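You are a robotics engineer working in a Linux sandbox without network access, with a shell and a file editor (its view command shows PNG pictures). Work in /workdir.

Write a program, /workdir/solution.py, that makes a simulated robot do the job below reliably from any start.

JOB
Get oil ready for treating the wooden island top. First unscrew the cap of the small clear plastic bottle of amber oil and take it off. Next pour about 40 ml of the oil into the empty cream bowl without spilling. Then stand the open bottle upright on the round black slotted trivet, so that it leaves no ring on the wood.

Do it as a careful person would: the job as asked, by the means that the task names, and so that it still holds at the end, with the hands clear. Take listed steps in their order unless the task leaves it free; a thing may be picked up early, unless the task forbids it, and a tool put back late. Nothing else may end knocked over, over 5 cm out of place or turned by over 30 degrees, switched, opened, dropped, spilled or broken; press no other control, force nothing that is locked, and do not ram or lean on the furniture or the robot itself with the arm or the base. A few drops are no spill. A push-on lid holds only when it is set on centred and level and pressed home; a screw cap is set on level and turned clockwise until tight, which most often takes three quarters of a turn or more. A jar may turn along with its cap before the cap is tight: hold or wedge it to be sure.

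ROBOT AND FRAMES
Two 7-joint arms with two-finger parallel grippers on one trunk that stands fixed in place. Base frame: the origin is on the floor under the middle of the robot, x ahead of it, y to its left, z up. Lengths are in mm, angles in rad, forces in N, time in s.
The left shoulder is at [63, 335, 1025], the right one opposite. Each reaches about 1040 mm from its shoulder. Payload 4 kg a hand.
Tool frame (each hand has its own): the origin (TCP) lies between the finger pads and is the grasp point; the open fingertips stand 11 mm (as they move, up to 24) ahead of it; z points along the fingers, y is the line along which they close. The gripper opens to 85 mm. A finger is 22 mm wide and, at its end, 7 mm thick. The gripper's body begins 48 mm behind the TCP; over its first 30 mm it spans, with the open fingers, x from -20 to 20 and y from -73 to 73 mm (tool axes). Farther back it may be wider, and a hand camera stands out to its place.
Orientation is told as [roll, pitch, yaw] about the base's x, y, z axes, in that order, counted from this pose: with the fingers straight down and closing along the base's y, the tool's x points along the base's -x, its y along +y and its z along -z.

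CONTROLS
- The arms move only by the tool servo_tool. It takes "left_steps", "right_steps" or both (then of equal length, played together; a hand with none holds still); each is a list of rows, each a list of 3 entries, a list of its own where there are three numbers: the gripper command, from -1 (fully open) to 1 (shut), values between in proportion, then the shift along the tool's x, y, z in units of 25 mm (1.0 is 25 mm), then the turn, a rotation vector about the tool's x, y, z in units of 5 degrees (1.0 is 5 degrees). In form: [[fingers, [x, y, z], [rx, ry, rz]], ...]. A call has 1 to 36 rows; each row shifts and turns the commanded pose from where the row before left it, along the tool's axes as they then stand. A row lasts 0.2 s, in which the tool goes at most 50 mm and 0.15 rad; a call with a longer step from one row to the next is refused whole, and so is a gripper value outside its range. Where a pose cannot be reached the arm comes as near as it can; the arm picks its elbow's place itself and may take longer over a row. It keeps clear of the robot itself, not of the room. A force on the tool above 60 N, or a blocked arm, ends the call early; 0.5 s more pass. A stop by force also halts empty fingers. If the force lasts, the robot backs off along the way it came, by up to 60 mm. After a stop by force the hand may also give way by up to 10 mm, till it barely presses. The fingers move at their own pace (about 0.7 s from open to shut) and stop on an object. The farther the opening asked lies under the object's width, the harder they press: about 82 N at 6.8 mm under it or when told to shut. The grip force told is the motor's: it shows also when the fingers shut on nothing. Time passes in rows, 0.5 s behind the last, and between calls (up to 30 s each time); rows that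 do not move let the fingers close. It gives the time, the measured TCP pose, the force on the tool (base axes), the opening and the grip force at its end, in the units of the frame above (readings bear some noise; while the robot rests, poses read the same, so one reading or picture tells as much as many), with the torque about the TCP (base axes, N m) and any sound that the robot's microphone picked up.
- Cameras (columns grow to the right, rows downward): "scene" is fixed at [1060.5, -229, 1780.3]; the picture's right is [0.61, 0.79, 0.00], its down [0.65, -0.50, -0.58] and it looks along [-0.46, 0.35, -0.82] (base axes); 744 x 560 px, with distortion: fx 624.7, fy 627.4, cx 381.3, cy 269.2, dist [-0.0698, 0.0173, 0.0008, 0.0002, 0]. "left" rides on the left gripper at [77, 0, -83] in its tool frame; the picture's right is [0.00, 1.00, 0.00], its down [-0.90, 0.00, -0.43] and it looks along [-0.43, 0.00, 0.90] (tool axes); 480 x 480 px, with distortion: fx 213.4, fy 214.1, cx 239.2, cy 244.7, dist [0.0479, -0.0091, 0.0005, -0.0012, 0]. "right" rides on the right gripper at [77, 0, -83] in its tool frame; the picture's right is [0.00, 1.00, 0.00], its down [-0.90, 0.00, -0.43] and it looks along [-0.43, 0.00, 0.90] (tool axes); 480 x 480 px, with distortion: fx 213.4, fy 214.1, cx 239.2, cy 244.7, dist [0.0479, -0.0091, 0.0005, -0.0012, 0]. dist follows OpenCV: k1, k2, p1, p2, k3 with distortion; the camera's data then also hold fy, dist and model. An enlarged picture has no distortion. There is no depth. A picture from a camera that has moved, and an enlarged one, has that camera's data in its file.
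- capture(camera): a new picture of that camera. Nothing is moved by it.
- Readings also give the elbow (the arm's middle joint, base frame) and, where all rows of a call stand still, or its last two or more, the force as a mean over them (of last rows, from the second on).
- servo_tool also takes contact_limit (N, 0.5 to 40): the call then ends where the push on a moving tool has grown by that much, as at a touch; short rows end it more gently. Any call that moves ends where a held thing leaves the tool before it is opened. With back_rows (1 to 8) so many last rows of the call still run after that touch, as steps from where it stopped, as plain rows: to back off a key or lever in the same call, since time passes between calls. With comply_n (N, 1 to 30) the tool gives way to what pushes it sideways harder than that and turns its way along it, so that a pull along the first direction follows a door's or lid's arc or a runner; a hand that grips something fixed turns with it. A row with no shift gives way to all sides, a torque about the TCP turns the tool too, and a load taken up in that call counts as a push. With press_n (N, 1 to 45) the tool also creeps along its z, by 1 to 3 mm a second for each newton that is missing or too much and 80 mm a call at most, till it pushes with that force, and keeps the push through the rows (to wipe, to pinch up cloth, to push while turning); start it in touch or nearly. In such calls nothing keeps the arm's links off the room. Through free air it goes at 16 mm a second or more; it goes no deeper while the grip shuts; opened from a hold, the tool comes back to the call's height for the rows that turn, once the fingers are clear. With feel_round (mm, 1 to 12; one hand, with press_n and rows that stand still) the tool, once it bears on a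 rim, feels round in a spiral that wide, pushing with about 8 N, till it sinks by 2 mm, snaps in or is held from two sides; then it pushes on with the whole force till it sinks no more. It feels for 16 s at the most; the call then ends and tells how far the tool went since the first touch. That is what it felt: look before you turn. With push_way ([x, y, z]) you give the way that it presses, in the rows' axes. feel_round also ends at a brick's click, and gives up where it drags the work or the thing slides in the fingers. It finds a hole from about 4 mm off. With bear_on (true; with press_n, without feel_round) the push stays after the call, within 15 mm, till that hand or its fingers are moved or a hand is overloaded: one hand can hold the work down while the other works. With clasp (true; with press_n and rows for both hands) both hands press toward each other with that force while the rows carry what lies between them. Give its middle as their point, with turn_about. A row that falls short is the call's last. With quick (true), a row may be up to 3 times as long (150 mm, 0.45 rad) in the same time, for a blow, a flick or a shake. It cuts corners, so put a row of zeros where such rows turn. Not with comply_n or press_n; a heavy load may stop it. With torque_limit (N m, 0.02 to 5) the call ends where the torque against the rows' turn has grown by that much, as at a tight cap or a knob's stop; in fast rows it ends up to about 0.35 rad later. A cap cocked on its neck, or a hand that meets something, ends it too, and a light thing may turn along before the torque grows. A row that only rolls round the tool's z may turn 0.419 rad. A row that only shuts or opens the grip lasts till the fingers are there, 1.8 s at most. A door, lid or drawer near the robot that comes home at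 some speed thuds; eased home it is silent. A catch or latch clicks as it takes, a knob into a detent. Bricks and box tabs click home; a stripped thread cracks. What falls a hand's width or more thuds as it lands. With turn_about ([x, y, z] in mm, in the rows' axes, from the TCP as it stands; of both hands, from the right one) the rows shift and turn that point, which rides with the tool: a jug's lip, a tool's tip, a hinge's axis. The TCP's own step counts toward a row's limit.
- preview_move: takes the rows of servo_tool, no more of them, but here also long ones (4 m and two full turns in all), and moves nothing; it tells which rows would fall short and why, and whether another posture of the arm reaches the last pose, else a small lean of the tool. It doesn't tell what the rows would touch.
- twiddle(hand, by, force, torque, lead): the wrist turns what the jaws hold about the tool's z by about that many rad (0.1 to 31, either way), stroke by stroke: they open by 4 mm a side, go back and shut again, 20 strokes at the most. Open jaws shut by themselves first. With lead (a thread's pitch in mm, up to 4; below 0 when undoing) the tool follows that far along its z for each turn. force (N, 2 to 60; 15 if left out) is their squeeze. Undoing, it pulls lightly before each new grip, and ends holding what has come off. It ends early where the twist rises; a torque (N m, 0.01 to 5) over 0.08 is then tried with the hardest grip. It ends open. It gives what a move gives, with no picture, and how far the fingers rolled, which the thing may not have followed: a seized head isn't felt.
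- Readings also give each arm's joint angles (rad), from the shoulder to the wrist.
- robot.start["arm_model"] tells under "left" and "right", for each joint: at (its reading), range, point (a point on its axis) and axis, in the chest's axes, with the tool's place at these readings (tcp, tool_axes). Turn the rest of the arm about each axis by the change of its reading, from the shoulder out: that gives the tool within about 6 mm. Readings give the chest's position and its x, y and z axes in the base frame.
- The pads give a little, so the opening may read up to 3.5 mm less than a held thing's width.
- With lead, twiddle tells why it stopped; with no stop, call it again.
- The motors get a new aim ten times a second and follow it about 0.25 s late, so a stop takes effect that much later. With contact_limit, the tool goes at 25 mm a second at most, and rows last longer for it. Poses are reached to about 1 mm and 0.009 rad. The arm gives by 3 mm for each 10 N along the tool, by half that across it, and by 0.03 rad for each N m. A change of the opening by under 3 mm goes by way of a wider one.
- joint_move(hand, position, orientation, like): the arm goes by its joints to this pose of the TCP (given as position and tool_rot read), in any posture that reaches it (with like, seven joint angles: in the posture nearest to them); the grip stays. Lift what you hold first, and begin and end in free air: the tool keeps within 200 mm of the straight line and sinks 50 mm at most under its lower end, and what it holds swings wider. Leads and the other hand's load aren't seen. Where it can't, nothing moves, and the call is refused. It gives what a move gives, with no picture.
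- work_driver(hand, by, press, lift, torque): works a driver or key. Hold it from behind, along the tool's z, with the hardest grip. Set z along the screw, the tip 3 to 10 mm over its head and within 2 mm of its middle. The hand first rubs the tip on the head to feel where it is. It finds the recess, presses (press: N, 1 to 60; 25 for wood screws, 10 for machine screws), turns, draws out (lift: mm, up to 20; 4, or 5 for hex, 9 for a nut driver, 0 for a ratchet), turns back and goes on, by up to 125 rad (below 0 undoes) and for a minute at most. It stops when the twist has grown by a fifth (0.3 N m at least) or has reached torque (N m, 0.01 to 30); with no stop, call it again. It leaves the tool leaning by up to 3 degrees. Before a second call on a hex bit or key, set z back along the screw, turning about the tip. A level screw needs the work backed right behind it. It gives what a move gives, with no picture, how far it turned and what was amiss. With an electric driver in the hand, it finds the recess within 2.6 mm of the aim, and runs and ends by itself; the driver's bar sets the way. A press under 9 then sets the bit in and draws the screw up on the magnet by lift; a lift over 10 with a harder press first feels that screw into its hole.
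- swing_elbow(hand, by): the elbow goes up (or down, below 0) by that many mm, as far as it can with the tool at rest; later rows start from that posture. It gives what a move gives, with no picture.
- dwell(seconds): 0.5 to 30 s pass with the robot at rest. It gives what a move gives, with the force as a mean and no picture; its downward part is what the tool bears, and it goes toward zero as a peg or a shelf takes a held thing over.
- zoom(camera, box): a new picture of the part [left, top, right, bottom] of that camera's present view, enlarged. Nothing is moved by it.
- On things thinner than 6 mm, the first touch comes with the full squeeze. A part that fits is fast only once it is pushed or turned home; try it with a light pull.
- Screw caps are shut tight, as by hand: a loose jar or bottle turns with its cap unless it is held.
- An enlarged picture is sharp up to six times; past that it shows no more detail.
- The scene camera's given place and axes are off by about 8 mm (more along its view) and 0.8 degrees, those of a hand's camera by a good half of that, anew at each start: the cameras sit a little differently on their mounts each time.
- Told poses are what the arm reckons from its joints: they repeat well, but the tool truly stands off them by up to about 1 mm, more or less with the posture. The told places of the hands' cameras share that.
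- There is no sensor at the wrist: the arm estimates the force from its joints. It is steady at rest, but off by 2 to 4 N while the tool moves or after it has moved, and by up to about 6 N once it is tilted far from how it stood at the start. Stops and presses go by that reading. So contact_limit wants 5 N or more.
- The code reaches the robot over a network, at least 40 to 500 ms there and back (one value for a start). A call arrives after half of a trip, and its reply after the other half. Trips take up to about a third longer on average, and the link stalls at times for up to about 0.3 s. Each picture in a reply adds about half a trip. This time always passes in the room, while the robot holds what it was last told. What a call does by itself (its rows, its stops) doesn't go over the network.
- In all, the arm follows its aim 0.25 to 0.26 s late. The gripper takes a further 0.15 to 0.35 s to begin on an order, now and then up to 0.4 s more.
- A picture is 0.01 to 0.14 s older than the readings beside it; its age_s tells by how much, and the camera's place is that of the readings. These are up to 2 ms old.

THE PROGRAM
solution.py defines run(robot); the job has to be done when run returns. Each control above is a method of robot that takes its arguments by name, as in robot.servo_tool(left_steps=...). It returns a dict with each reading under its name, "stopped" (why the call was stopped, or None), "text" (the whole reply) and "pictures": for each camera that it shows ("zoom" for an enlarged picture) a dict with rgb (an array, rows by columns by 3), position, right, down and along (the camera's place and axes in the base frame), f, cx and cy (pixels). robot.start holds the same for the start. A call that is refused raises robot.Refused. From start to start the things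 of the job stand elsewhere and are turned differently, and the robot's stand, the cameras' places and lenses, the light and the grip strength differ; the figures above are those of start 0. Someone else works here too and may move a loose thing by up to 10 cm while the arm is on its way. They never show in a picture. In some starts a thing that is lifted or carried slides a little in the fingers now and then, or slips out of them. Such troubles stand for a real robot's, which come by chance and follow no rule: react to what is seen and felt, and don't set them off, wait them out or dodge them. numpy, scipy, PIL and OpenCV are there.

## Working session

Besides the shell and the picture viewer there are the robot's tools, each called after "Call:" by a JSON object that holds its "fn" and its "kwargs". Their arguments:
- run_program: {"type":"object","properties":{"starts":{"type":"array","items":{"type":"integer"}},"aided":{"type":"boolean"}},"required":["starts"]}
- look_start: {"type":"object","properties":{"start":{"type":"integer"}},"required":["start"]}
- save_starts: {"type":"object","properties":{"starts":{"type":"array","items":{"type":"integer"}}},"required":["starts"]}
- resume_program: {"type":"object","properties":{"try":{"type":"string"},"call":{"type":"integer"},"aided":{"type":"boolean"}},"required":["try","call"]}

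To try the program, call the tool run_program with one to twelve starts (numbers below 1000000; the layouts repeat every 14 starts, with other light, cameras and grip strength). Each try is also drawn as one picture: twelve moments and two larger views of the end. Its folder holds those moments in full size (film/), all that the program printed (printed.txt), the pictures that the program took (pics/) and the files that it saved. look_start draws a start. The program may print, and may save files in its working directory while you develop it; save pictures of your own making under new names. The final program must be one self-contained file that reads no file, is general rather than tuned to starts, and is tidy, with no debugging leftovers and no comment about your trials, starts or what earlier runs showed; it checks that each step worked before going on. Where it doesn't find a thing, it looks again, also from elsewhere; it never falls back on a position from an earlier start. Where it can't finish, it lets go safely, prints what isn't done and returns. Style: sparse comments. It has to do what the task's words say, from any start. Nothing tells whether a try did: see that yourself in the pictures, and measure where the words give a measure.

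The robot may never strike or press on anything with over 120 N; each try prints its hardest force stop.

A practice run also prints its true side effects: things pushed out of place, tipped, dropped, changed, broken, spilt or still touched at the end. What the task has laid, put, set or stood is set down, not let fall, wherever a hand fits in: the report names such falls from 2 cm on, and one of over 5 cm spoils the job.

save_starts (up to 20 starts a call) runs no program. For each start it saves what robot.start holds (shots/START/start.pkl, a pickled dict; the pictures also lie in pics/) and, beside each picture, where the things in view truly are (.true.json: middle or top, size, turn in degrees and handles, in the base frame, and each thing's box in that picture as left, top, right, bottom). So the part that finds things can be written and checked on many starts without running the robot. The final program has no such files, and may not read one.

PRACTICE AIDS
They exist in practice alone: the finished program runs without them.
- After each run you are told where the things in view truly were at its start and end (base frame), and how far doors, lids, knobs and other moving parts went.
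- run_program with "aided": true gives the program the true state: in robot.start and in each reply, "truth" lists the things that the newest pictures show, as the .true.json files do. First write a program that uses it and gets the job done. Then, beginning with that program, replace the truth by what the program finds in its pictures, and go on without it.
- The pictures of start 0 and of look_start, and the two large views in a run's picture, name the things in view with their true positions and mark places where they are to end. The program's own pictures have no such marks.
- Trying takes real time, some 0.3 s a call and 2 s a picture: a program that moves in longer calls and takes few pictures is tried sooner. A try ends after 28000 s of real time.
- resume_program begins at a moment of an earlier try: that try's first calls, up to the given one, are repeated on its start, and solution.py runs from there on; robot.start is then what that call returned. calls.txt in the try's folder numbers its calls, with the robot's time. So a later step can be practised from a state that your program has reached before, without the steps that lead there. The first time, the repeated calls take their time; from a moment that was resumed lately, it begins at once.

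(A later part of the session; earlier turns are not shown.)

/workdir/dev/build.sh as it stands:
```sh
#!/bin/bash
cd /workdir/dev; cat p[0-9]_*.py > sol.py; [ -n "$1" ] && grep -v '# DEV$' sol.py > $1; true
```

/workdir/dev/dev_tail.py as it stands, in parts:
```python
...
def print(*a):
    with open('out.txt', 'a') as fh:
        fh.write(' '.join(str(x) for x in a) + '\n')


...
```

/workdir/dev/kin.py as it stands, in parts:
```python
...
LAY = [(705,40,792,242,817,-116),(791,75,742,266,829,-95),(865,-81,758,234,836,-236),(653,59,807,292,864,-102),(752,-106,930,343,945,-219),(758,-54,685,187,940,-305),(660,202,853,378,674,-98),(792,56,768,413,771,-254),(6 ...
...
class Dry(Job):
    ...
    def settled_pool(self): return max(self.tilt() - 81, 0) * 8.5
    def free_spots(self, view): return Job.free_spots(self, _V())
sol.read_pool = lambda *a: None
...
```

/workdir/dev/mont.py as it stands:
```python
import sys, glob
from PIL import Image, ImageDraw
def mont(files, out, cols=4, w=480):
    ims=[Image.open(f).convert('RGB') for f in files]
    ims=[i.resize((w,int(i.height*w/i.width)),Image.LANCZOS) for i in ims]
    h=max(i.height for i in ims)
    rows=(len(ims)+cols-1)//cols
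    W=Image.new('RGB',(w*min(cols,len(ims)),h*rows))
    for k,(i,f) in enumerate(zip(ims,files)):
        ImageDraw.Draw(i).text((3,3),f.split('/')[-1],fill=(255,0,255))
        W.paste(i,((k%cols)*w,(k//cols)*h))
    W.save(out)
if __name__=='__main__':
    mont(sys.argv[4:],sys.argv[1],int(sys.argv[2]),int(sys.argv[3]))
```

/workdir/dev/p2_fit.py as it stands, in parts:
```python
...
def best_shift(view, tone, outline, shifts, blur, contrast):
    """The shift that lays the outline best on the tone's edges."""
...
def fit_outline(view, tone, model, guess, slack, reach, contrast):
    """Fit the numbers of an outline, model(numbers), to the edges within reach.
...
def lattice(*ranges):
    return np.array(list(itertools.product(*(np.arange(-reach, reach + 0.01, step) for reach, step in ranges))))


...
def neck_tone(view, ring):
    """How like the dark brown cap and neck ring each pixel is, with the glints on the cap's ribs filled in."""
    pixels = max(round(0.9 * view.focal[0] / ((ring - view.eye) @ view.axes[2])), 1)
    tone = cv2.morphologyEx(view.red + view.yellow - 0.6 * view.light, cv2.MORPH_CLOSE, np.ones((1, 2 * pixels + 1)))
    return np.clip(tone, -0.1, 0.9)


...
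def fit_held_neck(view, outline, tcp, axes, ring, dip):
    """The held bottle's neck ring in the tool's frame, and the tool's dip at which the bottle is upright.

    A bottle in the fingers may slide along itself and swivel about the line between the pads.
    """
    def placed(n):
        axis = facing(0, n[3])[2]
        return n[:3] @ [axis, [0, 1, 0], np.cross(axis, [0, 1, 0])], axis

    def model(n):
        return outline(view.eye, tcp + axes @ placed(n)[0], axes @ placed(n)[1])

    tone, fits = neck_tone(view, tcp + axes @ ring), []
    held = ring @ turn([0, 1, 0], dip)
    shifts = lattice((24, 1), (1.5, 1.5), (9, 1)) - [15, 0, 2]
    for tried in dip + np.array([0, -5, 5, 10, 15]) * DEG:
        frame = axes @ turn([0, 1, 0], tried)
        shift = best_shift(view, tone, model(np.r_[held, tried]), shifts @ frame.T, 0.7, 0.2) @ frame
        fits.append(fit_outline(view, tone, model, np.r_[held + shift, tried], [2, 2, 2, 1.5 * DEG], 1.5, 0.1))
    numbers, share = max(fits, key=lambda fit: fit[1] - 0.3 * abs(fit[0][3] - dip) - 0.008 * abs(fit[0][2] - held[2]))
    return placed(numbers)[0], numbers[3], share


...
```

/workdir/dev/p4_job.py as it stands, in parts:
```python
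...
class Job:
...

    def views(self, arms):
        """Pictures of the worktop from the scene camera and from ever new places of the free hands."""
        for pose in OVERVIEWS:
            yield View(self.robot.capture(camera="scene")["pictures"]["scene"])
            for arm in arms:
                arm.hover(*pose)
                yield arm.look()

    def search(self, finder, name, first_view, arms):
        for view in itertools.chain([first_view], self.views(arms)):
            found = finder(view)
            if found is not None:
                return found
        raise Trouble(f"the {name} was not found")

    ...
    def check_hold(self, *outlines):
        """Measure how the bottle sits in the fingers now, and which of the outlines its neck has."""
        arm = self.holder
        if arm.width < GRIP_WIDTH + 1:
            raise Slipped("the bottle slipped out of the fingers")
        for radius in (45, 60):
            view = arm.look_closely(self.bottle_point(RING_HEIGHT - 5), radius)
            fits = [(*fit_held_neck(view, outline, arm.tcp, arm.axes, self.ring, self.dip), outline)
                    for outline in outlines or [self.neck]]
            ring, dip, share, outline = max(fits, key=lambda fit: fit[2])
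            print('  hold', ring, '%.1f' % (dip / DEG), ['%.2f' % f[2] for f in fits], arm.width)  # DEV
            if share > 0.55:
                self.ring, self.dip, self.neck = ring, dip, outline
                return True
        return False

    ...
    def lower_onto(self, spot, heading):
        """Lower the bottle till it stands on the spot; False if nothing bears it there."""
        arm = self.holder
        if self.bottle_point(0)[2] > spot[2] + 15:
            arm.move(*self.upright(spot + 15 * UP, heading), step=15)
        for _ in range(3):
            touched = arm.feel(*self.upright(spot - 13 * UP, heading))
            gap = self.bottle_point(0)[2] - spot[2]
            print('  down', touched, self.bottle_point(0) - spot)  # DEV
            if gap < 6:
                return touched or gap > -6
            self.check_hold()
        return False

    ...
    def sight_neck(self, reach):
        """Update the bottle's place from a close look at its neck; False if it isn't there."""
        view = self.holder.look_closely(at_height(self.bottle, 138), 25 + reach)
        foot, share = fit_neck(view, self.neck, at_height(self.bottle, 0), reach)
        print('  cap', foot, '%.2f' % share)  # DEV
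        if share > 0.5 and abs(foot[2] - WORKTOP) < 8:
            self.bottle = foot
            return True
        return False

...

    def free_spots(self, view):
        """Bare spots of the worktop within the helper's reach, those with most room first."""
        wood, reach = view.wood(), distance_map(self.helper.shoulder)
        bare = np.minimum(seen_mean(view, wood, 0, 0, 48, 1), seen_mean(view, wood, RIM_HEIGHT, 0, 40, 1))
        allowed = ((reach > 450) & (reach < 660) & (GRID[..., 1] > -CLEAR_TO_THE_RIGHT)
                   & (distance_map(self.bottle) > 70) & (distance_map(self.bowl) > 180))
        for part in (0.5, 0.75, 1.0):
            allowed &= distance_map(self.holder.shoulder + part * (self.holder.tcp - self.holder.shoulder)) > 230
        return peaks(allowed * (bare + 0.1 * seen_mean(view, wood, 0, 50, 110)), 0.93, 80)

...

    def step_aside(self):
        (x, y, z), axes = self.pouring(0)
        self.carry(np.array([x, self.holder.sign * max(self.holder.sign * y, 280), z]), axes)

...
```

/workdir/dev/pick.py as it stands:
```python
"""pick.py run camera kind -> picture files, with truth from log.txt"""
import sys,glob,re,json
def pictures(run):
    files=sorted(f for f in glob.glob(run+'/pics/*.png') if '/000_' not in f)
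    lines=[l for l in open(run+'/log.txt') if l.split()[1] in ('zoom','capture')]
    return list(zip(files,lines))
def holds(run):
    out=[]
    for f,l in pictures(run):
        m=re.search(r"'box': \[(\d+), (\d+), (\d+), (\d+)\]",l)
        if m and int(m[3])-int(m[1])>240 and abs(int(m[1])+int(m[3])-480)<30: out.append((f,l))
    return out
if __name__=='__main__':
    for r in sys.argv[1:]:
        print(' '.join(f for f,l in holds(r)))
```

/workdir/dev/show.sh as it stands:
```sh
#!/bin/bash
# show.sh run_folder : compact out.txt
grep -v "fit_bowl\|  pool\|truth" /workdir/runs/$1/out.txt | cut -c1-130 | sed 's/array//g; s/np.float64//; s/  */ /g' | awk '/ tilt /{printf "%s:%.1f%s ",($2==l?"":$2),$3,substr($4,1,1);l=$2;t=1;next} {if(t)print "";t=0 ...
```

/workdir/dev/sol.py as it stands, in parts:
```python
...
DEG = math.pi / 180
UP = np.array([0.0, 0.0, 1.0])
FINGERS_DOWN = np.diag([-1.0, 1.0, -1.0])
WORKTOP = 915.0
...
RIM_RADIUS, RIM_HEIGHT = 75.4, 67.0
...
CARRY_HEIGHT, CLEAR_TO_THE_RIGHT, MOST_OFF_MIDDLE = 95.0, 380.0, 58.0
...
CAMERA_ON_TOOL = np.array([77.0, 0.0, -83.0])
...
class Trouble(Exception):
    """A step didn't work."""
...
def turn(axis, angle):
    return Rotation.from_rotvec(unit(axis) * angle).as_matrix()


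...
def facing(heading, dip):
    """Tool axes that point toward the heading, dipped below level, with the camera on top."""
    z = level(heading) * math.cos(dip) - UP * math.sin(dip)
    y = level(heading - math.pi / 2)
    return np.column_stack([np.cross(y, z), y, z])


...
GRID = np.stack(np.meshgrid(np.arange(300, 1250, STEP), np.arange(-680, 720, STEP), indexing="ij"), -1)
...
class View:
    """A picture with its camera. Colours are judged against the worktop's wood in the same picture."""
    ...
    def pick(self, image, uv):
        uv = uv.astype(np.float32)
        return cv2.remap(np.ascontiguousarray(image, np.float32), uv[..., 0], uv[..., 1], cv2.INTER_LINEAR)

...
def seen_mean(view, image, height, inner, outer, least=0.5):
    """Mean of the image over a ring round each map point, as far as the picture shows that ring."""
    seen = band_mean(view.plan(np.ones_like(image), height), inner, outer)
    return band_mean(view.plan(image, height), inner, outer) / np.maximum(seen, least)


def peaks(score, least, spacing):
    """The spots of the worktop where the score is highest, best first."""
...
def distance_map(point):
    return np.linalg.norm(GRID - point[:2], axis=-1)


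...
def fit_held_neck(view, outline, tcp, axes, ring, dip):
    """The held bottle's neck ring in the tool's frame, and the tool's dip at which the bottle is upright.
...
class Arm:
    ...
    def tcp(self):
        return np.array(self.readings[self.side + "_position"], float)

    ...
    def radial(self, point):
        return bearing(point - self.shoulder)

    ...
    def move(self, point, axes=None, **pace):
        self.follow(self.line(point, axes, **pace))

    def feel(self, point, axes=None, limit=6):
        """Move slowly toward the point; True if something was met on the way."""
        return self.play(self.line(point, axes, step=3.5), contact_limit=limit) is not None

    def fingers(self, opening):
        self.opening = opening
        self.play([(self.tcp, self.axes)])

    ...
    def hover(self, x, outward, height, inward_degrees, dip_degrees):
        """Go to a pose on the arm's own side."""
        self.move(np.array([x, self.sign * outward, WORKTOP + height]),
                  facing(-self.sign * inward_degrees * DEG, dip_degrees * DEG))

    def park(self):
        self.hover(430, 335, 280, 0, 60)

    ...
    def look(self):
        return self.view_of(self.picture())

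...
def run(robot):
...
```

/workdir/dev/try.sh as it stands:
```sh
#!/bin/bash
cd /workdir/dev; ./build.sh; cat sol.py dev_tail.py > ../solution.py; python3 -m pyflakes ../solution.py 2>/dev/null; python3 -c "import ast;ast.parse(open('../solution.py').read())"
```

View /tmp/spots0.png

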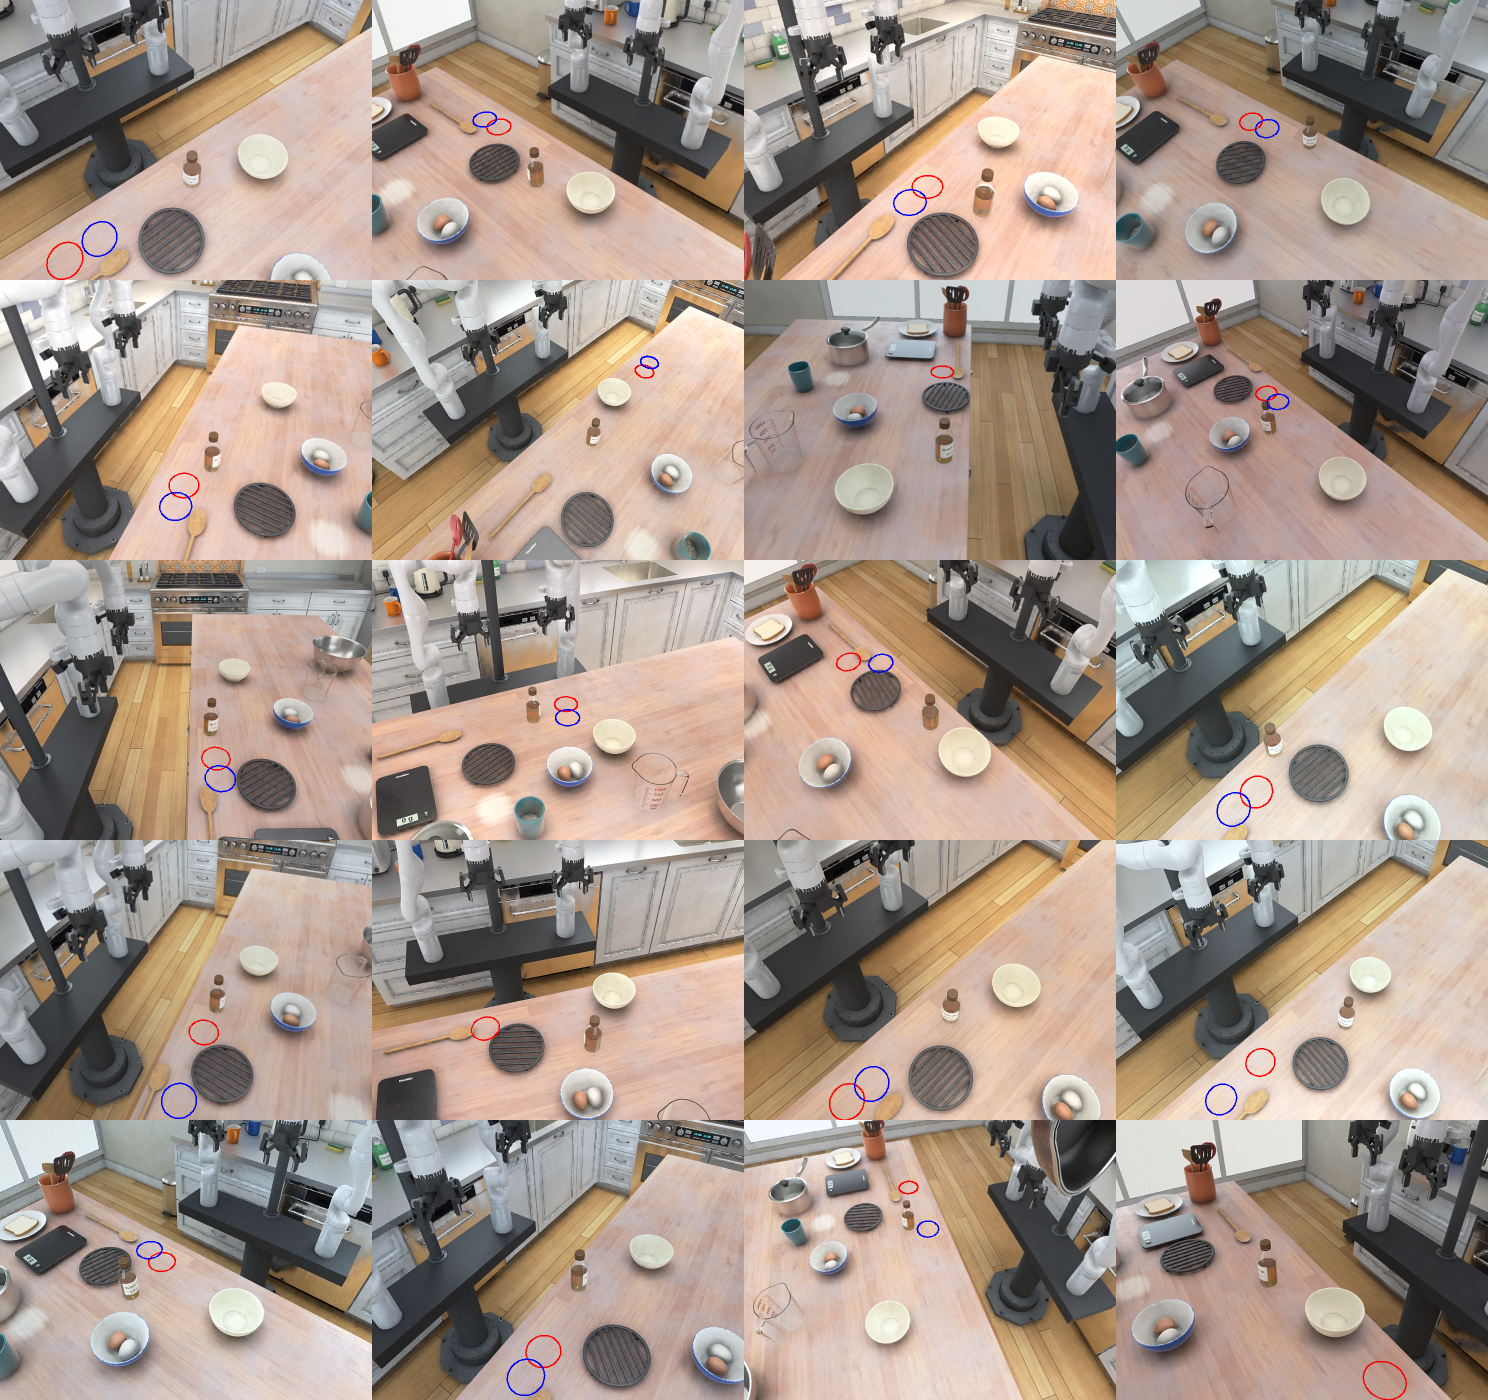

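```bash
cd /workdir/dev; ./show.sh 020_start130 | grep -v "^7\|^8" | tail -22; for n in 130 144 116; do tail -8 ../runs/020_start$n/log.txt | grep servo | cut -c1-190; done; ls ../runs/020_start130/pics | tail -12
```

```text
 hold [ 61.9 -1.7 -10.5] 11.9 ['0.40', '0.91'] 53.6
 hold [ 63.2 -1.4 -11.7] 11.9 ['0.74'] 53.6
 cap spot [ 692. -136. 915.] True [ 691.7 -135.9 939.2]
 found cream bowl [928. 340. 915.]
 hold [ 62.9 -1.4 -11.7] 11.7 ['0.75'] 53.6
 hold [ 62.8 -0.4 -11.7] 11.6 ['0.85'] 53.6
 hold [ 62.6 -0.7 -11.6] 11.6 ['0.89'] 53.6
 hold [ 62.9 -0.8 -11.9] 11.4 ['0.71'] 53.6
 hold [ 62.8 -1.1 -11.7] 11.2 ['0.67'] 53.6
 hold [ 63. -1. -11.8] 11.4 ['0.71'] 53.6
 hold [ 62.9 -1. -11.9] 11.3 ['0.77'] 53.1
 hold [ 63. -0.8 -11.7] 11.3 ['0.79'] 53.1
 POURED 38.732421780148414 ((38.761044646902484), np.False_)
 hold [ 63.1 -1.8 -12.2] 11.1 ['0.83'] 53.1
 found trivet [ 944. -220. 915.]
 fit_trivet [ 945.1 -219.4 911.6] 1.00
 hold [ 58.3 -1.6 -10.4] 11.3 ['0.79'] 53.1
 fit_trivet [ 945. -219.4 911.7] 0.69
 down False [ 0.4 -0.9 -5.6]
 fit_trivet [ 944.7 -219.3 912.1] 0.70
 standing [ 4.7 -3.8 -2.8] 0.87
Done: the cap is off, 39 ml are in the bowl and the bottle stands on the trivet.
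110 servo_tool t=269.9 left [923.1, -208.9, 1008.7] q=[0.541, 1.311, -0.059, 0.463, -0.145, 0.0, 0.204] F=[-1.3, 1.5, -1.6] w=53.1 None | []
111 servo_tool t=271.8 left [923.3, -208.2, 999.5] q=[0.546, 1.319, -0.044, 0.483, -0.152, -0.042, 0.194] F=[-1.2, 0.2, 3.9] w=53.1 None | []
113 servo_tool t=274.7 left [923.2, -208.2, 999.4] q=[0.546, 1.319, -0.042, 0.483, -0.152, -0.042, 0.192] F=[-1.9, 1.3, -0.2] w=85.3 None | []
114 servo_tool t=277.0 left [848.1, -160.8, 1010.1] q=[0.487, 1.042, -0.15, 1.112, -0.075, -0.391, 0.195] F=[-1.0, 1.1, 0.4] w=85.3 None | []
116 servo_tool t=279.7 left [797.5, -128.9, 1130.7] q=[0.487, 0.752, -0.126, 1.299, -0.124, -0.29, 0.199] F=[-1.8, 1.0, -0.7] w=85.3 None | []
104 servo_tool t=223.9 left [924.1, -203.2, 1015.9] q=[0.539, 1.292, -0.047, 0.464, 0.019, 0.035, 0.024] F=[1.7, -1.1, -3.8] w=53.3 None | []
105 servo_tool t=226.1 left [925.4, -202.8, 1000.1] q=[0.536, 1.314, -0.052, 0.475, 0.023, -0.007, 0.028] F=[1.2, -0.6, 3.4] w=53.3 None | []
107 servo_tool t=229.4 left [925.3, -202.6, 994.3] q=[0.536, 1.319, -0.054, 0.476, 0.023, -0.009, 0.028] F=[2.8, -1.2, -1.7] w=85.3 None | []
108 servo_tool t=231.3 left [850.5, -155.9, 1006.9] q=[0.524, 1.031, -0.047, 1.11, 0.009, -0.358, 0.03] F=[1.0, -0.5, -1.6] w=85.3 None | []
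110 servo_tool t=233.1 left [799.3, -124.2, 1126.6] q=[0.517, 0.745, -0.049, 1.295, -0.002, -0.255, 0.035] F=[2.5, -2.0, -1.7] w=85.3 None | []
101 servo_tool t=243.7 left [925.0, -204.9, 1017.8] q=[0.555, 1.295, 0.028, 0.452, -0.393, 0.038, 0.372] F=[1.5, 3.9, -0.7] w=52.7 None | []
102 servo_tool t=246.5 left [924.6, -205.4, 999.4] q=[0.548, 1.316, -0.016, 0.464, -0.375, 0.005, 0.389] F=[0.9, 2.5, 1.9] w=52.7 stopped in row 10 (left hand): the force on the tool changed
104 servo_tool t=249.4 left [924.8, -205.2, 997.1] q=[0.555, 1.319, 0.016, 0.456, -0.384, 0.023, 0.377] F=[0.9, 3.2, 0.5] w=85.2 None | []
105 servo_tool t=251.5 left [849.7, -158.3, 1017.4] q=[0.435, 1.033, -0.265, 1.091, -0.206, -0.33, 0.419] F=[1.3, 3.2, 1.1] w=85.2 None | []
107 servo_tool t=254.2 left [798.9, -126.0, 1136.6] q=[0.445, 0.745, -0.197, 1.265, -0.291, -0.222, 0.414] F=[-0.7, 2.7, 1.4] w=85.2 None | []
132_zoom.json
132_zoom.png
133_zoom.json
133_zoom.png
135_zoom.json
135_zoom.png
136_zoom.json
136_zoom.png
140_zoom.json
140_zoom.png
143_zoom.json
143_zoom.png
```

```bash
cd /workdir/dev; python3 - <<'E'
import pick, subprocess
fs=[]
for n in (130,144,116,112,113,119):
    h=pick.holds('/workdir/runs/020_start%d'%n); fs.append(h[-1][0])
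print(fs)
subprocess.run(['python3','mont.py','/tmp/m.png','3','400']+fs)
E
```

```text
['/workdir/runs/020_start130/pics/135_zoom.png', '/workdir/runs/020_start144/pics/125_zoom.png', '/workdir/runs/020_start116/pics/122_zoom.png', '/workdir/runs/020_start112/pics/120_zoom.png', '/workdir/runs/020_start113/pics/120_zoom.png', '/workdir/runs/020_start119/pics/121_zoom.png']
```

View /tmp/m.png

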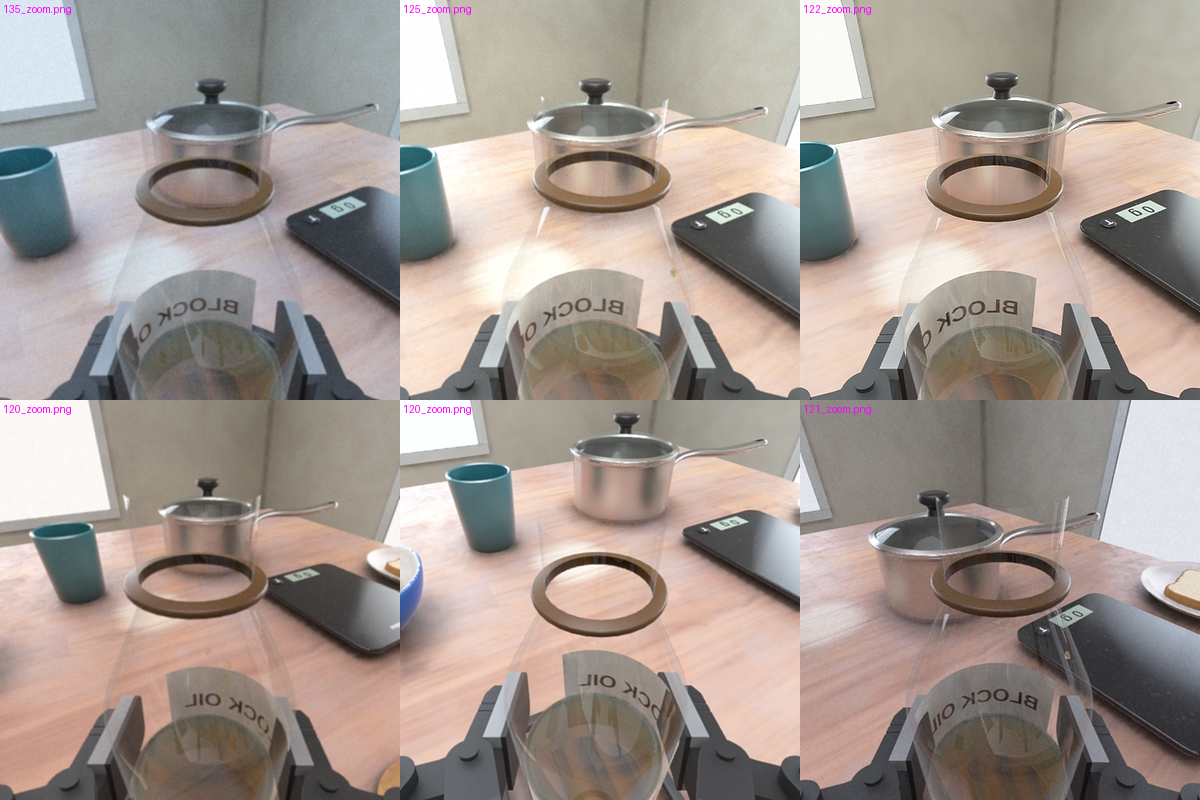

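```bash
cd /workdir/dev; python3 - <<'E'
import pick, subprocess
h=pick.holds('/workdir/runs/020_start130')
for f,l in h[-2:]: print(f,l.strip())
subprocess.run(['python3','mont.py','/tmp/m.png','2','480']+[f for f,l in h[-2:]])
E
```

```text
/workdir/runs/020_start130/pics/129_zoom.png 103 zoom {'camera': 'left', 'box': [102, 83, 369, 350]} []
/workdir/runs/020_start130/pics/135_zoom.png 108 zoom {'camera': 'left', 'box': [97, 82, 365, 351]} []
```

View /tmp/m.png

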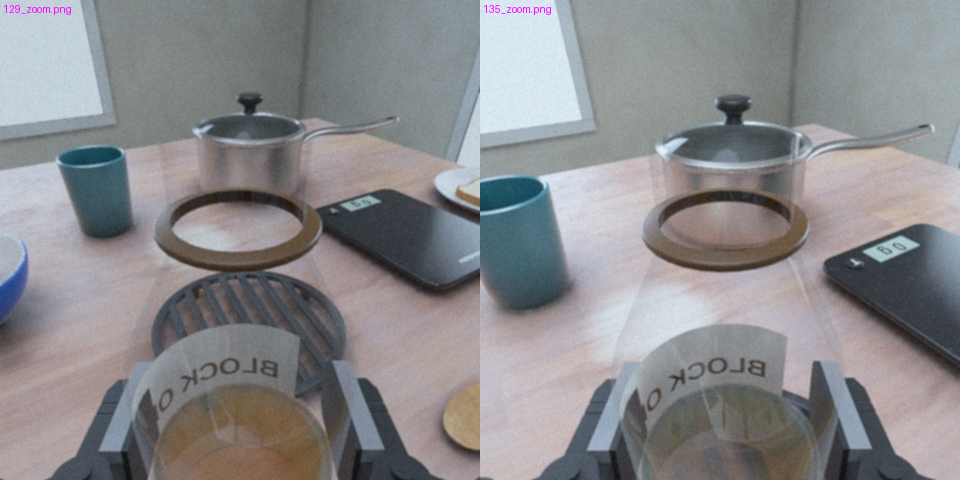

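```bash
cd /workdir/dev; python3 - <<'E'
s=open('p2_fit.py').read()
old=s[s.index("    tone, fits = neck_tone(view, tcp + axes @ ring), []"):s.index("    numbers, share = max(fits, key")]
new='''    tone, held = neck_tone(view, tcp + axes @ ring), ring @ turn([0, 1, 0], dip)
    shifts, guesses = lattice((24, 1), (1.5, 1.5), (9, 1)) - [15, 0, 2], [np.r_[held, dip]]
    for tried in dip + np.array([0, -5, 5, 10, 15]) * DEG:
        frame = axes @ turn([0, 1, 0], tried)
        shift = best_shift(view, tone, model(np.r_[held, tried]), shifts @ frame.T, 0.7, 0.2) @ frame
        guesses.append(np.r_[held + shift, tried])
    fits = [fit_outline(view, tone, model, guess, [2, 2, 2, 1.5 * DEG], 1.5, 0.1) for guess in guesses]
'''
s=s.replace(old,new); open('p2_fit.py','w').write(s)

s=open('p4_job.py').read()
s=s.replace("return touched or gap > -6","return touched or gap > -9")
old=s[s.index("    def free_spots(self, view):"):s.index("    def step_aside(self):")]
new='''    def free_spots(self, view, least):
        """Bare spots of the worktop within the helper's reach, those with most room first."""
        wood, reach = view.wood(), distance_map(self.helper.shoulder)
        bare = np.minimum(seen_mean(view, wood, 0, 0, 48, 1), seen_mean(view, wood, RIM_HEIGHT, 0, 40, 1))
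        allowed = ((reach > 450) & (reach < 660) & (GRID[..., 1] > -CLEAR_TO_THE_RIGHT)
                   & (distance_map(self.bottle) > 70) & (distance_map(self.bowl) > 180))
        for part in (0.5, 0.75, 1.0):
            allowed &= distance_map(self.holder.shoulder + part * (self.holder.tcp - self.holder.shoulder)) > 230
        return peaks(allowed * (bare + 0.1 * seen_mean(view, wood, 0, 50, 110)), least, 80)[:2]

    def cap_spots(self):
        """Spots for the cap, from ever new views and with ever less room round them."""
        for least in (0.93, 0.8):
            for outward in (250, 120, 340):
                self.helper.hover(600, outward, 215, 0, 60)
                yield from self.free_spots(self.helper.look(), least)
            self.helper.park()
            yield from self.free_spots(self.scene(), least)

    def put_cap_down(self):
        arm = self.helper
        for spot in self.cap_spots():
            axes, leaning = facing(arm.radial(spot), 90 * DEG), facing(arm.radial(spot), 75 * DEG)
            arm.move(spot + 135 * UP, leaning)
            arm.move(spot + 45 * UP, axes, step=20)
            touched = arm.feel(spot + 18 * UP, axes)
            if touched and arm.tcp[2] > WORKTOP + 33:
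                touched = arm.feel(spot + 18 * UP, axes)
            print('  cap spot', spot, touched, arm.tcp)  # DEV
            if touched and arm.tcp[2] <= WORKTOP + 33:
                arm.fingers(55)
                self.has_cap = False
            arm.move(spot + 45 * UP, axes)
            arm.move(spot + 135 * UP, leaning)
            if not self.has_cap:
                return
        raise Trouble("there is no free spot for the cap")

'''
s=s.replace(old,new)
s=s.replace('''    def views(self, arms):
''','''    def scene(self):
        return View(self.robot.capture(camera="scene")["pictures"]["scene"])

    def views(self, arms):
''').replace('''            yield View(self.robot.capture(camera="scene")["pictures"]["scene"])
''','''            yield self.scene()
''')
open('p4_job.py','w').write(s)
E
sed -i 's/def free_spots(self, view): return Job.free_spots(self, _V())/def free_spots(self, view, least): return Job.free_spots(self, _V(), least)/' kin.py; ./build.sh; cat t_hold2.py; grep -h "cap spot" ../runs/01[3-9]*/out.txt ../runs/020*/out.txt | sed 's/  */ /g; s/\[ /[/g' | awk '{print $6, $9}' | sort | uniq -c | awk '{printf "%s:%s:%s ", $2,$3,$1}'
```

```text
from hold_data import *
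ims=[];last=None
for i,f,p,v,tcp,axes,capped,ring,dip in cases():
    if last!=i:
        foot,sh=fit_neck(v,cap_outline,at_height(tcp,0),15); r0,d0=(foot+RING_HEIGHT*UP-tcp)@axes,GRIP_DIP; last=i
    if (i,f[-12:-9]) not in [(13,'023'),(3,'109'),(9,'018'),(9,'020')]: continue
    r,d,s=fit_held_neck(v,cap_outline,tcp,axes,r0,d0)
    px=v.project(cap_outline(v.eye,tcp+axes@r,axes@facing(0,d)[2])[:,0]); m=px.mean(0)
    tone=neck_tone(v,tcp+axes@r0); t=((tone-tone.min())/(tone.max()-tone.min())*255).astype(np.uint8)
    col=[]
    for im in (p['rgb'].copy(),np.dstack([t]*3)):
        im=np.ascontiguousarray(im)
        for u in px: cv2.circle(im,(int(u[0]+.5),int(u[1]+.5)),1,(0,255,0),-1)
        col.append(cv2.getRectSubPix(im,(340,300),(float(m[0]),float(m[1]))))
    ims.append(np.vstack(col))
cv2.imwrite('/tmp/a.png',np.hstack(ims)[...,::-1])
0.9748997::1 0.98948634::1 0.99842936::1 0.99904567::1 1.0::1 True:937.4]:1 True:937.9]:1 True:938.1]:1 True:938.3]:3 True:938.5]:3 True:938.6]:3 True:938.7]:8 True:938.8]:4 True:938.9]:7 True:939.:1 True:939.1]:4 True:939.2]:4 True:939.3]:5 True:939.4]:1 True:939.5]:1 True:939.6]:2 True:939.7]:2 True:939.9]:3 True:940.:1 True:940.2]:1 True:940.3]:2 True:940.5]:1 True:941.:1 
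```

```bash
cd /workdir/dev; cat > t_hold3.py <<'E'
import sys, json, re, glob, numpy as np, multiprocessing
from PIL import Image
from sol import *
import pick
np.set_printoptions(precision=1, suppress=True, linewidth=170)
def load(p):
    d=json.load(open(p[:-4]+'.json')); d['rgb']=np.array(Image.open(p).convert('RGB')); return d
def one(run):
    out=open(run+'/out.txt').read()
    side=out.split()[1]
    errs=[np.array([float(x) for x in m.split(',')]) for m in re.findall(r'array\(\[([^\]]*)\]',out.split('\n')[0])]
    err=errs[0 if side=='left' else 1]
    p0=load(run+'/pics/000_%s.png'%side); C=np.array([p0['right'],p0['down'],p0['along']])@FINGERS_DOWN  # camera axes in the tool frame
    holds=[l for l in out.split('\n') if l.startswith('  hold')]
    pics=[f for f,l in pick.holds(run) if side in l]
    res=[]
    if len(holds)!=len(pics): return run,'count',len(holds),len(pics)
    opened=False
    for k in range(1,len(holds)):
        prev=[float(x) for x in re.findall(r'-?\d+\.?\d*',holds[k-1].split("['")[0])]; now=[float(x) for x in re.findall(r'-?\d+\.?\d*',holds[k].split("['")[0])]
        if holds[k].count("'")==4: opened=True
        if not opened: continue
        p=load(pics[k]); axes=np.array([p['right'],p['down'],p['along']]).T@C
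        tcp=np.array(p['position'])-axes@CAMERA_ON_TOOL
        r,d,s=fit_held_neck(View(p,axes@err),ring_outline,tcp,axes,np.array(prev[:3]),prev[3]*DEG)
        if np.abs(r-now[:3]).max()>1.0 or np.abs(r-prev[:3]).max()>2.5: res.append('   %s prev %s was %s now %s %.1f %.2f'%(pics[k][-12:-9],prev,now,r,d/DEG,s))
    return run,'\n'+'\n'.join(res)
if __name__=='__main__':
    for r in multiprocessing.Pool().map(one,sorted(glob.glob('/workdir/runs/020_*')+glob.glob('/workdir/runs/019_*'))): print(*[str(x).rstrip() for x in r])
E
python3 t_hold3.py 2>&1 | tail -60
```

```text
/workdir/runs/019_start100 count 14 15
/workdir/runs/019_start101 
   039 prev [62.6, 1.7, -12.1, 12.1] was [62.5, 1.5, -12.7, 11.9] now [ 62.6   1.3 -11.7] 11.9 0.82
/workdir/runs/019_start102 count 18 19
/workdir/runs/019_start103 
   131 prev [63.7, -0.1, -10.9, 11.8] was [63.6, -0.8, -11.3, 11.6] now [ 63.6   0.2 -10.8] 11.8 0.86
/workdir/runs/019_start104 count 15 17
/workdir/runs/019_start105 
   062 prev [61.9, 0.5, -13.7, 12.1] was [62.3, 1.5, -13.6, 12.4] now [ 62.7   0.1 -13.9] 12.3 0.90
   071 prev [62.7, 0.8, -14.0, 12.6] was [62.5, 0.4, -14.4, 12.4] now [ 62.5   0.1 -13.2] 12.7 0.85
/workdir/runs/019_start106 count 14 15
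/workdir/runs/019_start107 
   039 prev [63.0, 0.5, -11.4, 12.0] was [62.4, 1.7, -7.2, 12.8] now [ 63.5   0.6 -11.9] 11.8 0.74
   060 prev [62.6, 2.0, -7.3, 12.7] was [63.2, 0.3, -10.7, 12.2] now [ 63.3   0.6 -11.1] 12.3 0.96
   108 prev [64.0, 0.4, -11.6, 11.7] was [63.2, 0.3, -10.7, 12.1] now [ 63.6   0.4 -12.4] 11.6 0.88
/workdir/runs/019_start108 count 15 17
/workdir/runs/019_start109 
   073 prev [63.9, 0.1, -14.1, 12.6] was [63.2, 0.1, -13.4, 12.7] now [ 63.5  -0.3 -14.8] 12.5 0.70
   090 prev [63.2, -0.0, -13.8, 12.6] was [63.6, 0.2, -13.3, 13.0] now [ 63.5  -0.3 -14.7] 12.6 0.75
/workdir/runs/019_start110 count 17 20
/workdir/runs/019_start111 count 15 18
/workdir/runs/020_start112 
   114 prev [63.2, 0.8, -15.2, 12.9] was [62.3, 0.8, -14.3, 12.8] now [ 63.1   0.8 -15.3] 12.6 0.82
/workdir/runs/020_start113 count 14 15
/workdir/runs/020_start114 
   076 prev [62.5, 0.7, -12.7, 12.0] was [58.6, 0.6, -15.7, 13.1] now [ 59.2   0.4 -15.4] 13.0 0.86
   132 prev [56.8, 0.8, -17.4, 15.2] was [53.1, 0.8, -19.7, 19.3] now [ 53.    0.4 -19.2] 19.9 0.75
/workdir/runs/020_start115 count 14 9
/workdir/runs/020_start116 count 14 1
/workdir/runs/020_start117 
   084 prev [63.2, 0.4, -11.7, 10.5] was [63.5, 0.7, -11.5, 10.7] now [ 63.   -0.4 -11.7] 10.5 0.74
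/workdir/runs/020_start118 count 14 0
/workdir/runs/020_start119 count 14 15
/workdir/runs/020_start120 count 15 16
/workdir/runs/020_start121 count 7 5
/workdir/runs/020_start130 count 15 16
/workdir/runs/020_start144 
   033 prev [61.2, 1.8, -12.1, 13.5] was [60.7, 0.8, -10.8, 13.3] now [ 61.4   0.7 -12. ] 12.8 0.86
```

```bash
cd /workdir/dev; python3 - <<'E'
from t_hold3 import *
run='/workdir/runs/020_start130'; out=open(run+'/out.txt').read(); print(out.split('\n')[0])
err=[np.array([float(x) for x in m.split(',')]) for m in re.findall(r'array\(\[([^\]]*)\]',out.split('\n')[0])][0]
p0=load(run+'/pics/000_left.png'); C=np.array([p0['right'],p0['down'],p0['along']])@FINGERS_DOWN
for n in ('129','135'):
    p=load(run+'/pics/%s_zoom.png'%n); axes=np.array([p['right'],p['down'],p['along']]).T@C
    tcp=np.array(p['position'])-axes@CAMERA_ON_TOOL
    print(fit_held_neck(View(p,axes@err),ring_outline,tcp,axes,np.array([63.1,-1.8,-12.2]),11.1*DEG))
E
python3 kin.py | grep -v "q6 1.[0-9] $"
```

```text
holder left [740. -80. 915.] [924. 372. 915.] [ 936. -204.  915.] [array([4.5, 0.7, 2.2]), array([-1.4,  2. ,  0.1])]
(array([ 63.3,  -0.8, -12.6]), np.float64(0.19305118586549622), np.float64(0.8492063492063492))
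(array([ 63.4,  -0.8, -12.7]), np.float64(0.19077616206894651), np.float64(0.8174603174603174))
```

```bash
cd /workdir/runs; python3 - <<'E'
import glob,re,numpy as np,collections
S=collections.defaultdict(list)
for f in sorted(glob.glob('01[5-9]_*/out.txt')+glob.glob('020_*/out.txt')):
    k=0
    for l in open(f):
        w=l.split()
        if not w: continue
        try:
            if w[0]=='lookout': k=0
            if w[0]=='cap' and w[1]!='spot': S['cap%d'%k].append((float(w[-1]),f[:-8])); k+=1
            if w[0]=='hold': S['hold'].append((max(map(float,re.findall(r"'([\d.]+)'",l))),f[:-8]))
            if w[0] in('fit_bowl','fit_trivet','standing'): S[w[0]].append((float(w[-1]),f[:-8]))
            if w[0]=='pool': S['pool'].append((float(w[5]),f[:-8]))
        except Exception as e: pass
for k,v in S.items():
    a=np.array([x for x,_ in v]); print(k,len(a),np.percentile(a,[1,5,25,50]).round(2),sorted(v)[:6])
E
```

```text
cap0 77 [0.73 0.75 0.8  0.86] [(0.71, '017_start49'), (0.74, '016_start28'), (0.75, '015_start17'), (0.75, '015_start21'), (0.75, '016_start51'), (0.75, '017_start45')]
cap1 77 [0.18 0.66 0.8  0.85] [(0.14, '016_start29'), (0.19, '016_start40'), (0.52, '020_start121'), (0.66, '015_start17'), (0.66, '015_start23'), (0.69, '016_start37')]
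cap2 75 [0.72 0.77 0.82 0.85] [(0.65, '015_start26'), (0.75, '015_start23'), (0.75, '016_start37'), (0.75, '020_start121'), (0.78, '015_start17'), (0.78, '016_start51')]
cap3 75 [0.61 0.71 0.8  0.83] [(0.51, '015_start23'), (0.65, '020_start121'), (0.66, '016_start51'), (0.7, '019_start107'), (0.72, '015_start22'), (0.72, '016_start37')]
cap4 75 [0.65 0.71 0.8  0.84] [(0.62, '015_start23'), (0.66, '015_start26'), (0.69, '017_start53'), (0.71, '015_start22'), (0.71, '019_start107'), (0.72, '019_start110')]
hold 750 [0.64 0.68 0.78 0.84] [(0.58, '017_start43'), (0.61, '016_start38'), (0.62, '016_start37'), (0.62, '016_start37'), (0.63, '015_start23'), (0.63, '016_start37')]
fit_bowl 1044 [0.67 0.7  0.77 0.83] [(0.6, '015_start17'), (0.61, '020_start115'), (0.63, '019_start104'), (0.63, '020_start144'), (0.64, '016_start47'), (0.64, '019_start104')]
pool 817 [0.69 0.79 0.96 0.99] [(0.59, '015_start19'), (0.59, '016_start36'), (0.6, '016_start29'), (0.6, '020_start114'), (0.61, '017_start50'), (0.63, '019_start104')]
fit_trivet 167 [0.61 0.64 0.69 0.74] [(0.6, '019_start103'), (0.61, '018_start47'), (0.61, '019_start106'), (0.63, '017_start54'), (0.63, '019_start101'), (0.64, '015_start26')]
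standing 53 [0.81 0.83 0.88 0.9 ] [(0.8, '017_start44'), (0.81, '017_start61'), (0.83, '017_start42'), (0.83, '020_start112'), (0.84, '016_start31'), (0.84, '017_start46')]
```

```bash
cd /workdir/dev; ls ../runs/015_start23/pics | head -20 | tr '\n' ' '; ./show.sh 015_start23 | head -12; python3 mont.py /tmp/m.png 4 360 ../runs/020_start121/pics/0{10,13,15,17}_zoom.png $(ls ../runs/015_start23/pics/*zoom.png | head -4)
```

```text
000_left.json 000_left.png 000_right.json 000_right.png 000_scene.json 000_scene.png 009_left.json 009_left.png 012_left.json 012_left.png 013_zoom.json 013_zoom.png 015_zoom.json 015_zoom.png 017_zoom.json 017_zoom.png 020_zoom.json 020_zoom.png 022_zoom.json 022_zoom.png holder left [484. 4. 915.] [732. 220. 915.] [ 652. -212. 915.] [([-5. , 2.1, 1.7]), ([-4.6, -0.1, 1.4])]
 lookout [496. -4. 915.] -3 -38 [740. 212. 915.]
 lookout [504. -12. 915.] -73 -38 [740. 212. 915.]
 cap [498.7 -3.7 913.7] 0.86
 cap [498.3 -0.1 915.3] 0.66
 cap [499.1 -2.2 914.5] 0.75
 cap [499.3 -3.6 913.9] 0.51
 cap [498.6 -2.9 914.2] 0.62
 hold [ 62.8 2.3 -10.2] 11.8 ['0.66'] 53.2
 hold [ 63.3 1.6 -11.5] 11.2 ['0.63'] 53.2
 hold [ 63.5 1.8 -13.1] 10.6 ['0.81'] 53.2
 twiddle it has come off its thread and is still held 29.2 3
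```

View /tmp/m.png

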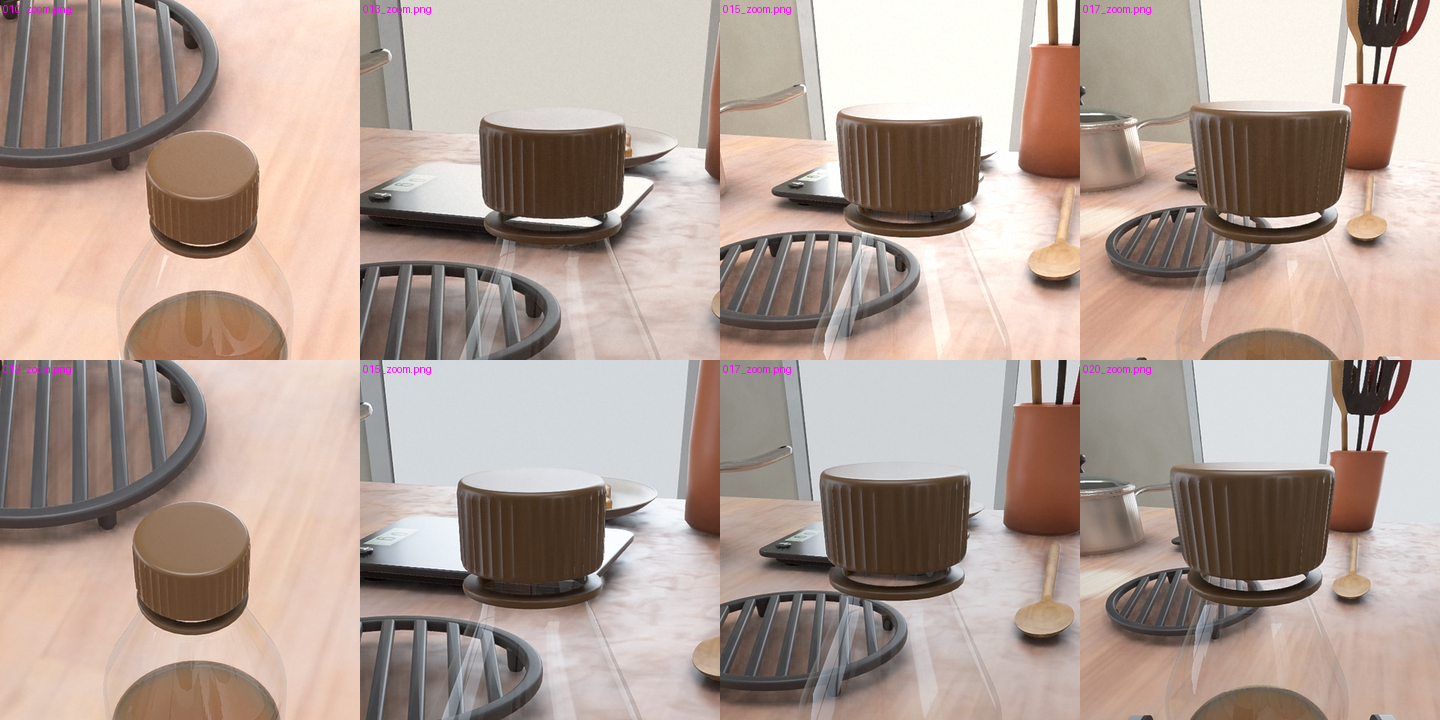

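```bash
cd /workdir/dev; sed -i 's/if share > 0.5 and abs(foot\[2\] - WORKTOP) < 8:/if share > 0.4 and abs(foot[2] - WORKTOP) < 8:/; s/            if share > 0.55:/            if share > 0.5:/' p4_job.py; grep -n "share >" p4_job.py; ./try.sh; python3 - <<'E'
import glob,re,numpy as np
from kin import LAY
for f in sorted(glob.glob('/workdir/runs/01[5-9]_*/out.txt')+glob.glob('/workdir/runs/020_*/out.txt')):
    n=int(re.search(r'start(\d+)',f)[1]); lay=LAY[n%14]
    caps=[[float(x) for x in re.findall(r'-?\d+\.?\d*',l)[:2]] for l in open(f) if l.startswith('  cap [')]
    if caps:
        d=[np.hypot(c[0]-lay[0],c[1]-lay[1]) for c in caps]
        if max(d)>15: print(f,np.round(d))
E
```

```text
91:            if share > 0.5:
168:        if share > 0.4 and abs(foot[2] - WORKTOP) < 8:
381:        return view, foot if share > 0.45 and abs(foot[2] - WORKTOP) < 12 else None
/workdir/runs/016_start29/out.txt [ 1. 85.  2.  1.  0.  0.  2.]
/workdir/runs/016_start40/out.txt [ 1. 35.  2.  1.  1.  1.  3.]
/workdir/runs/018_start47/out.txt [47. 47. 46. 46. 46.]
```

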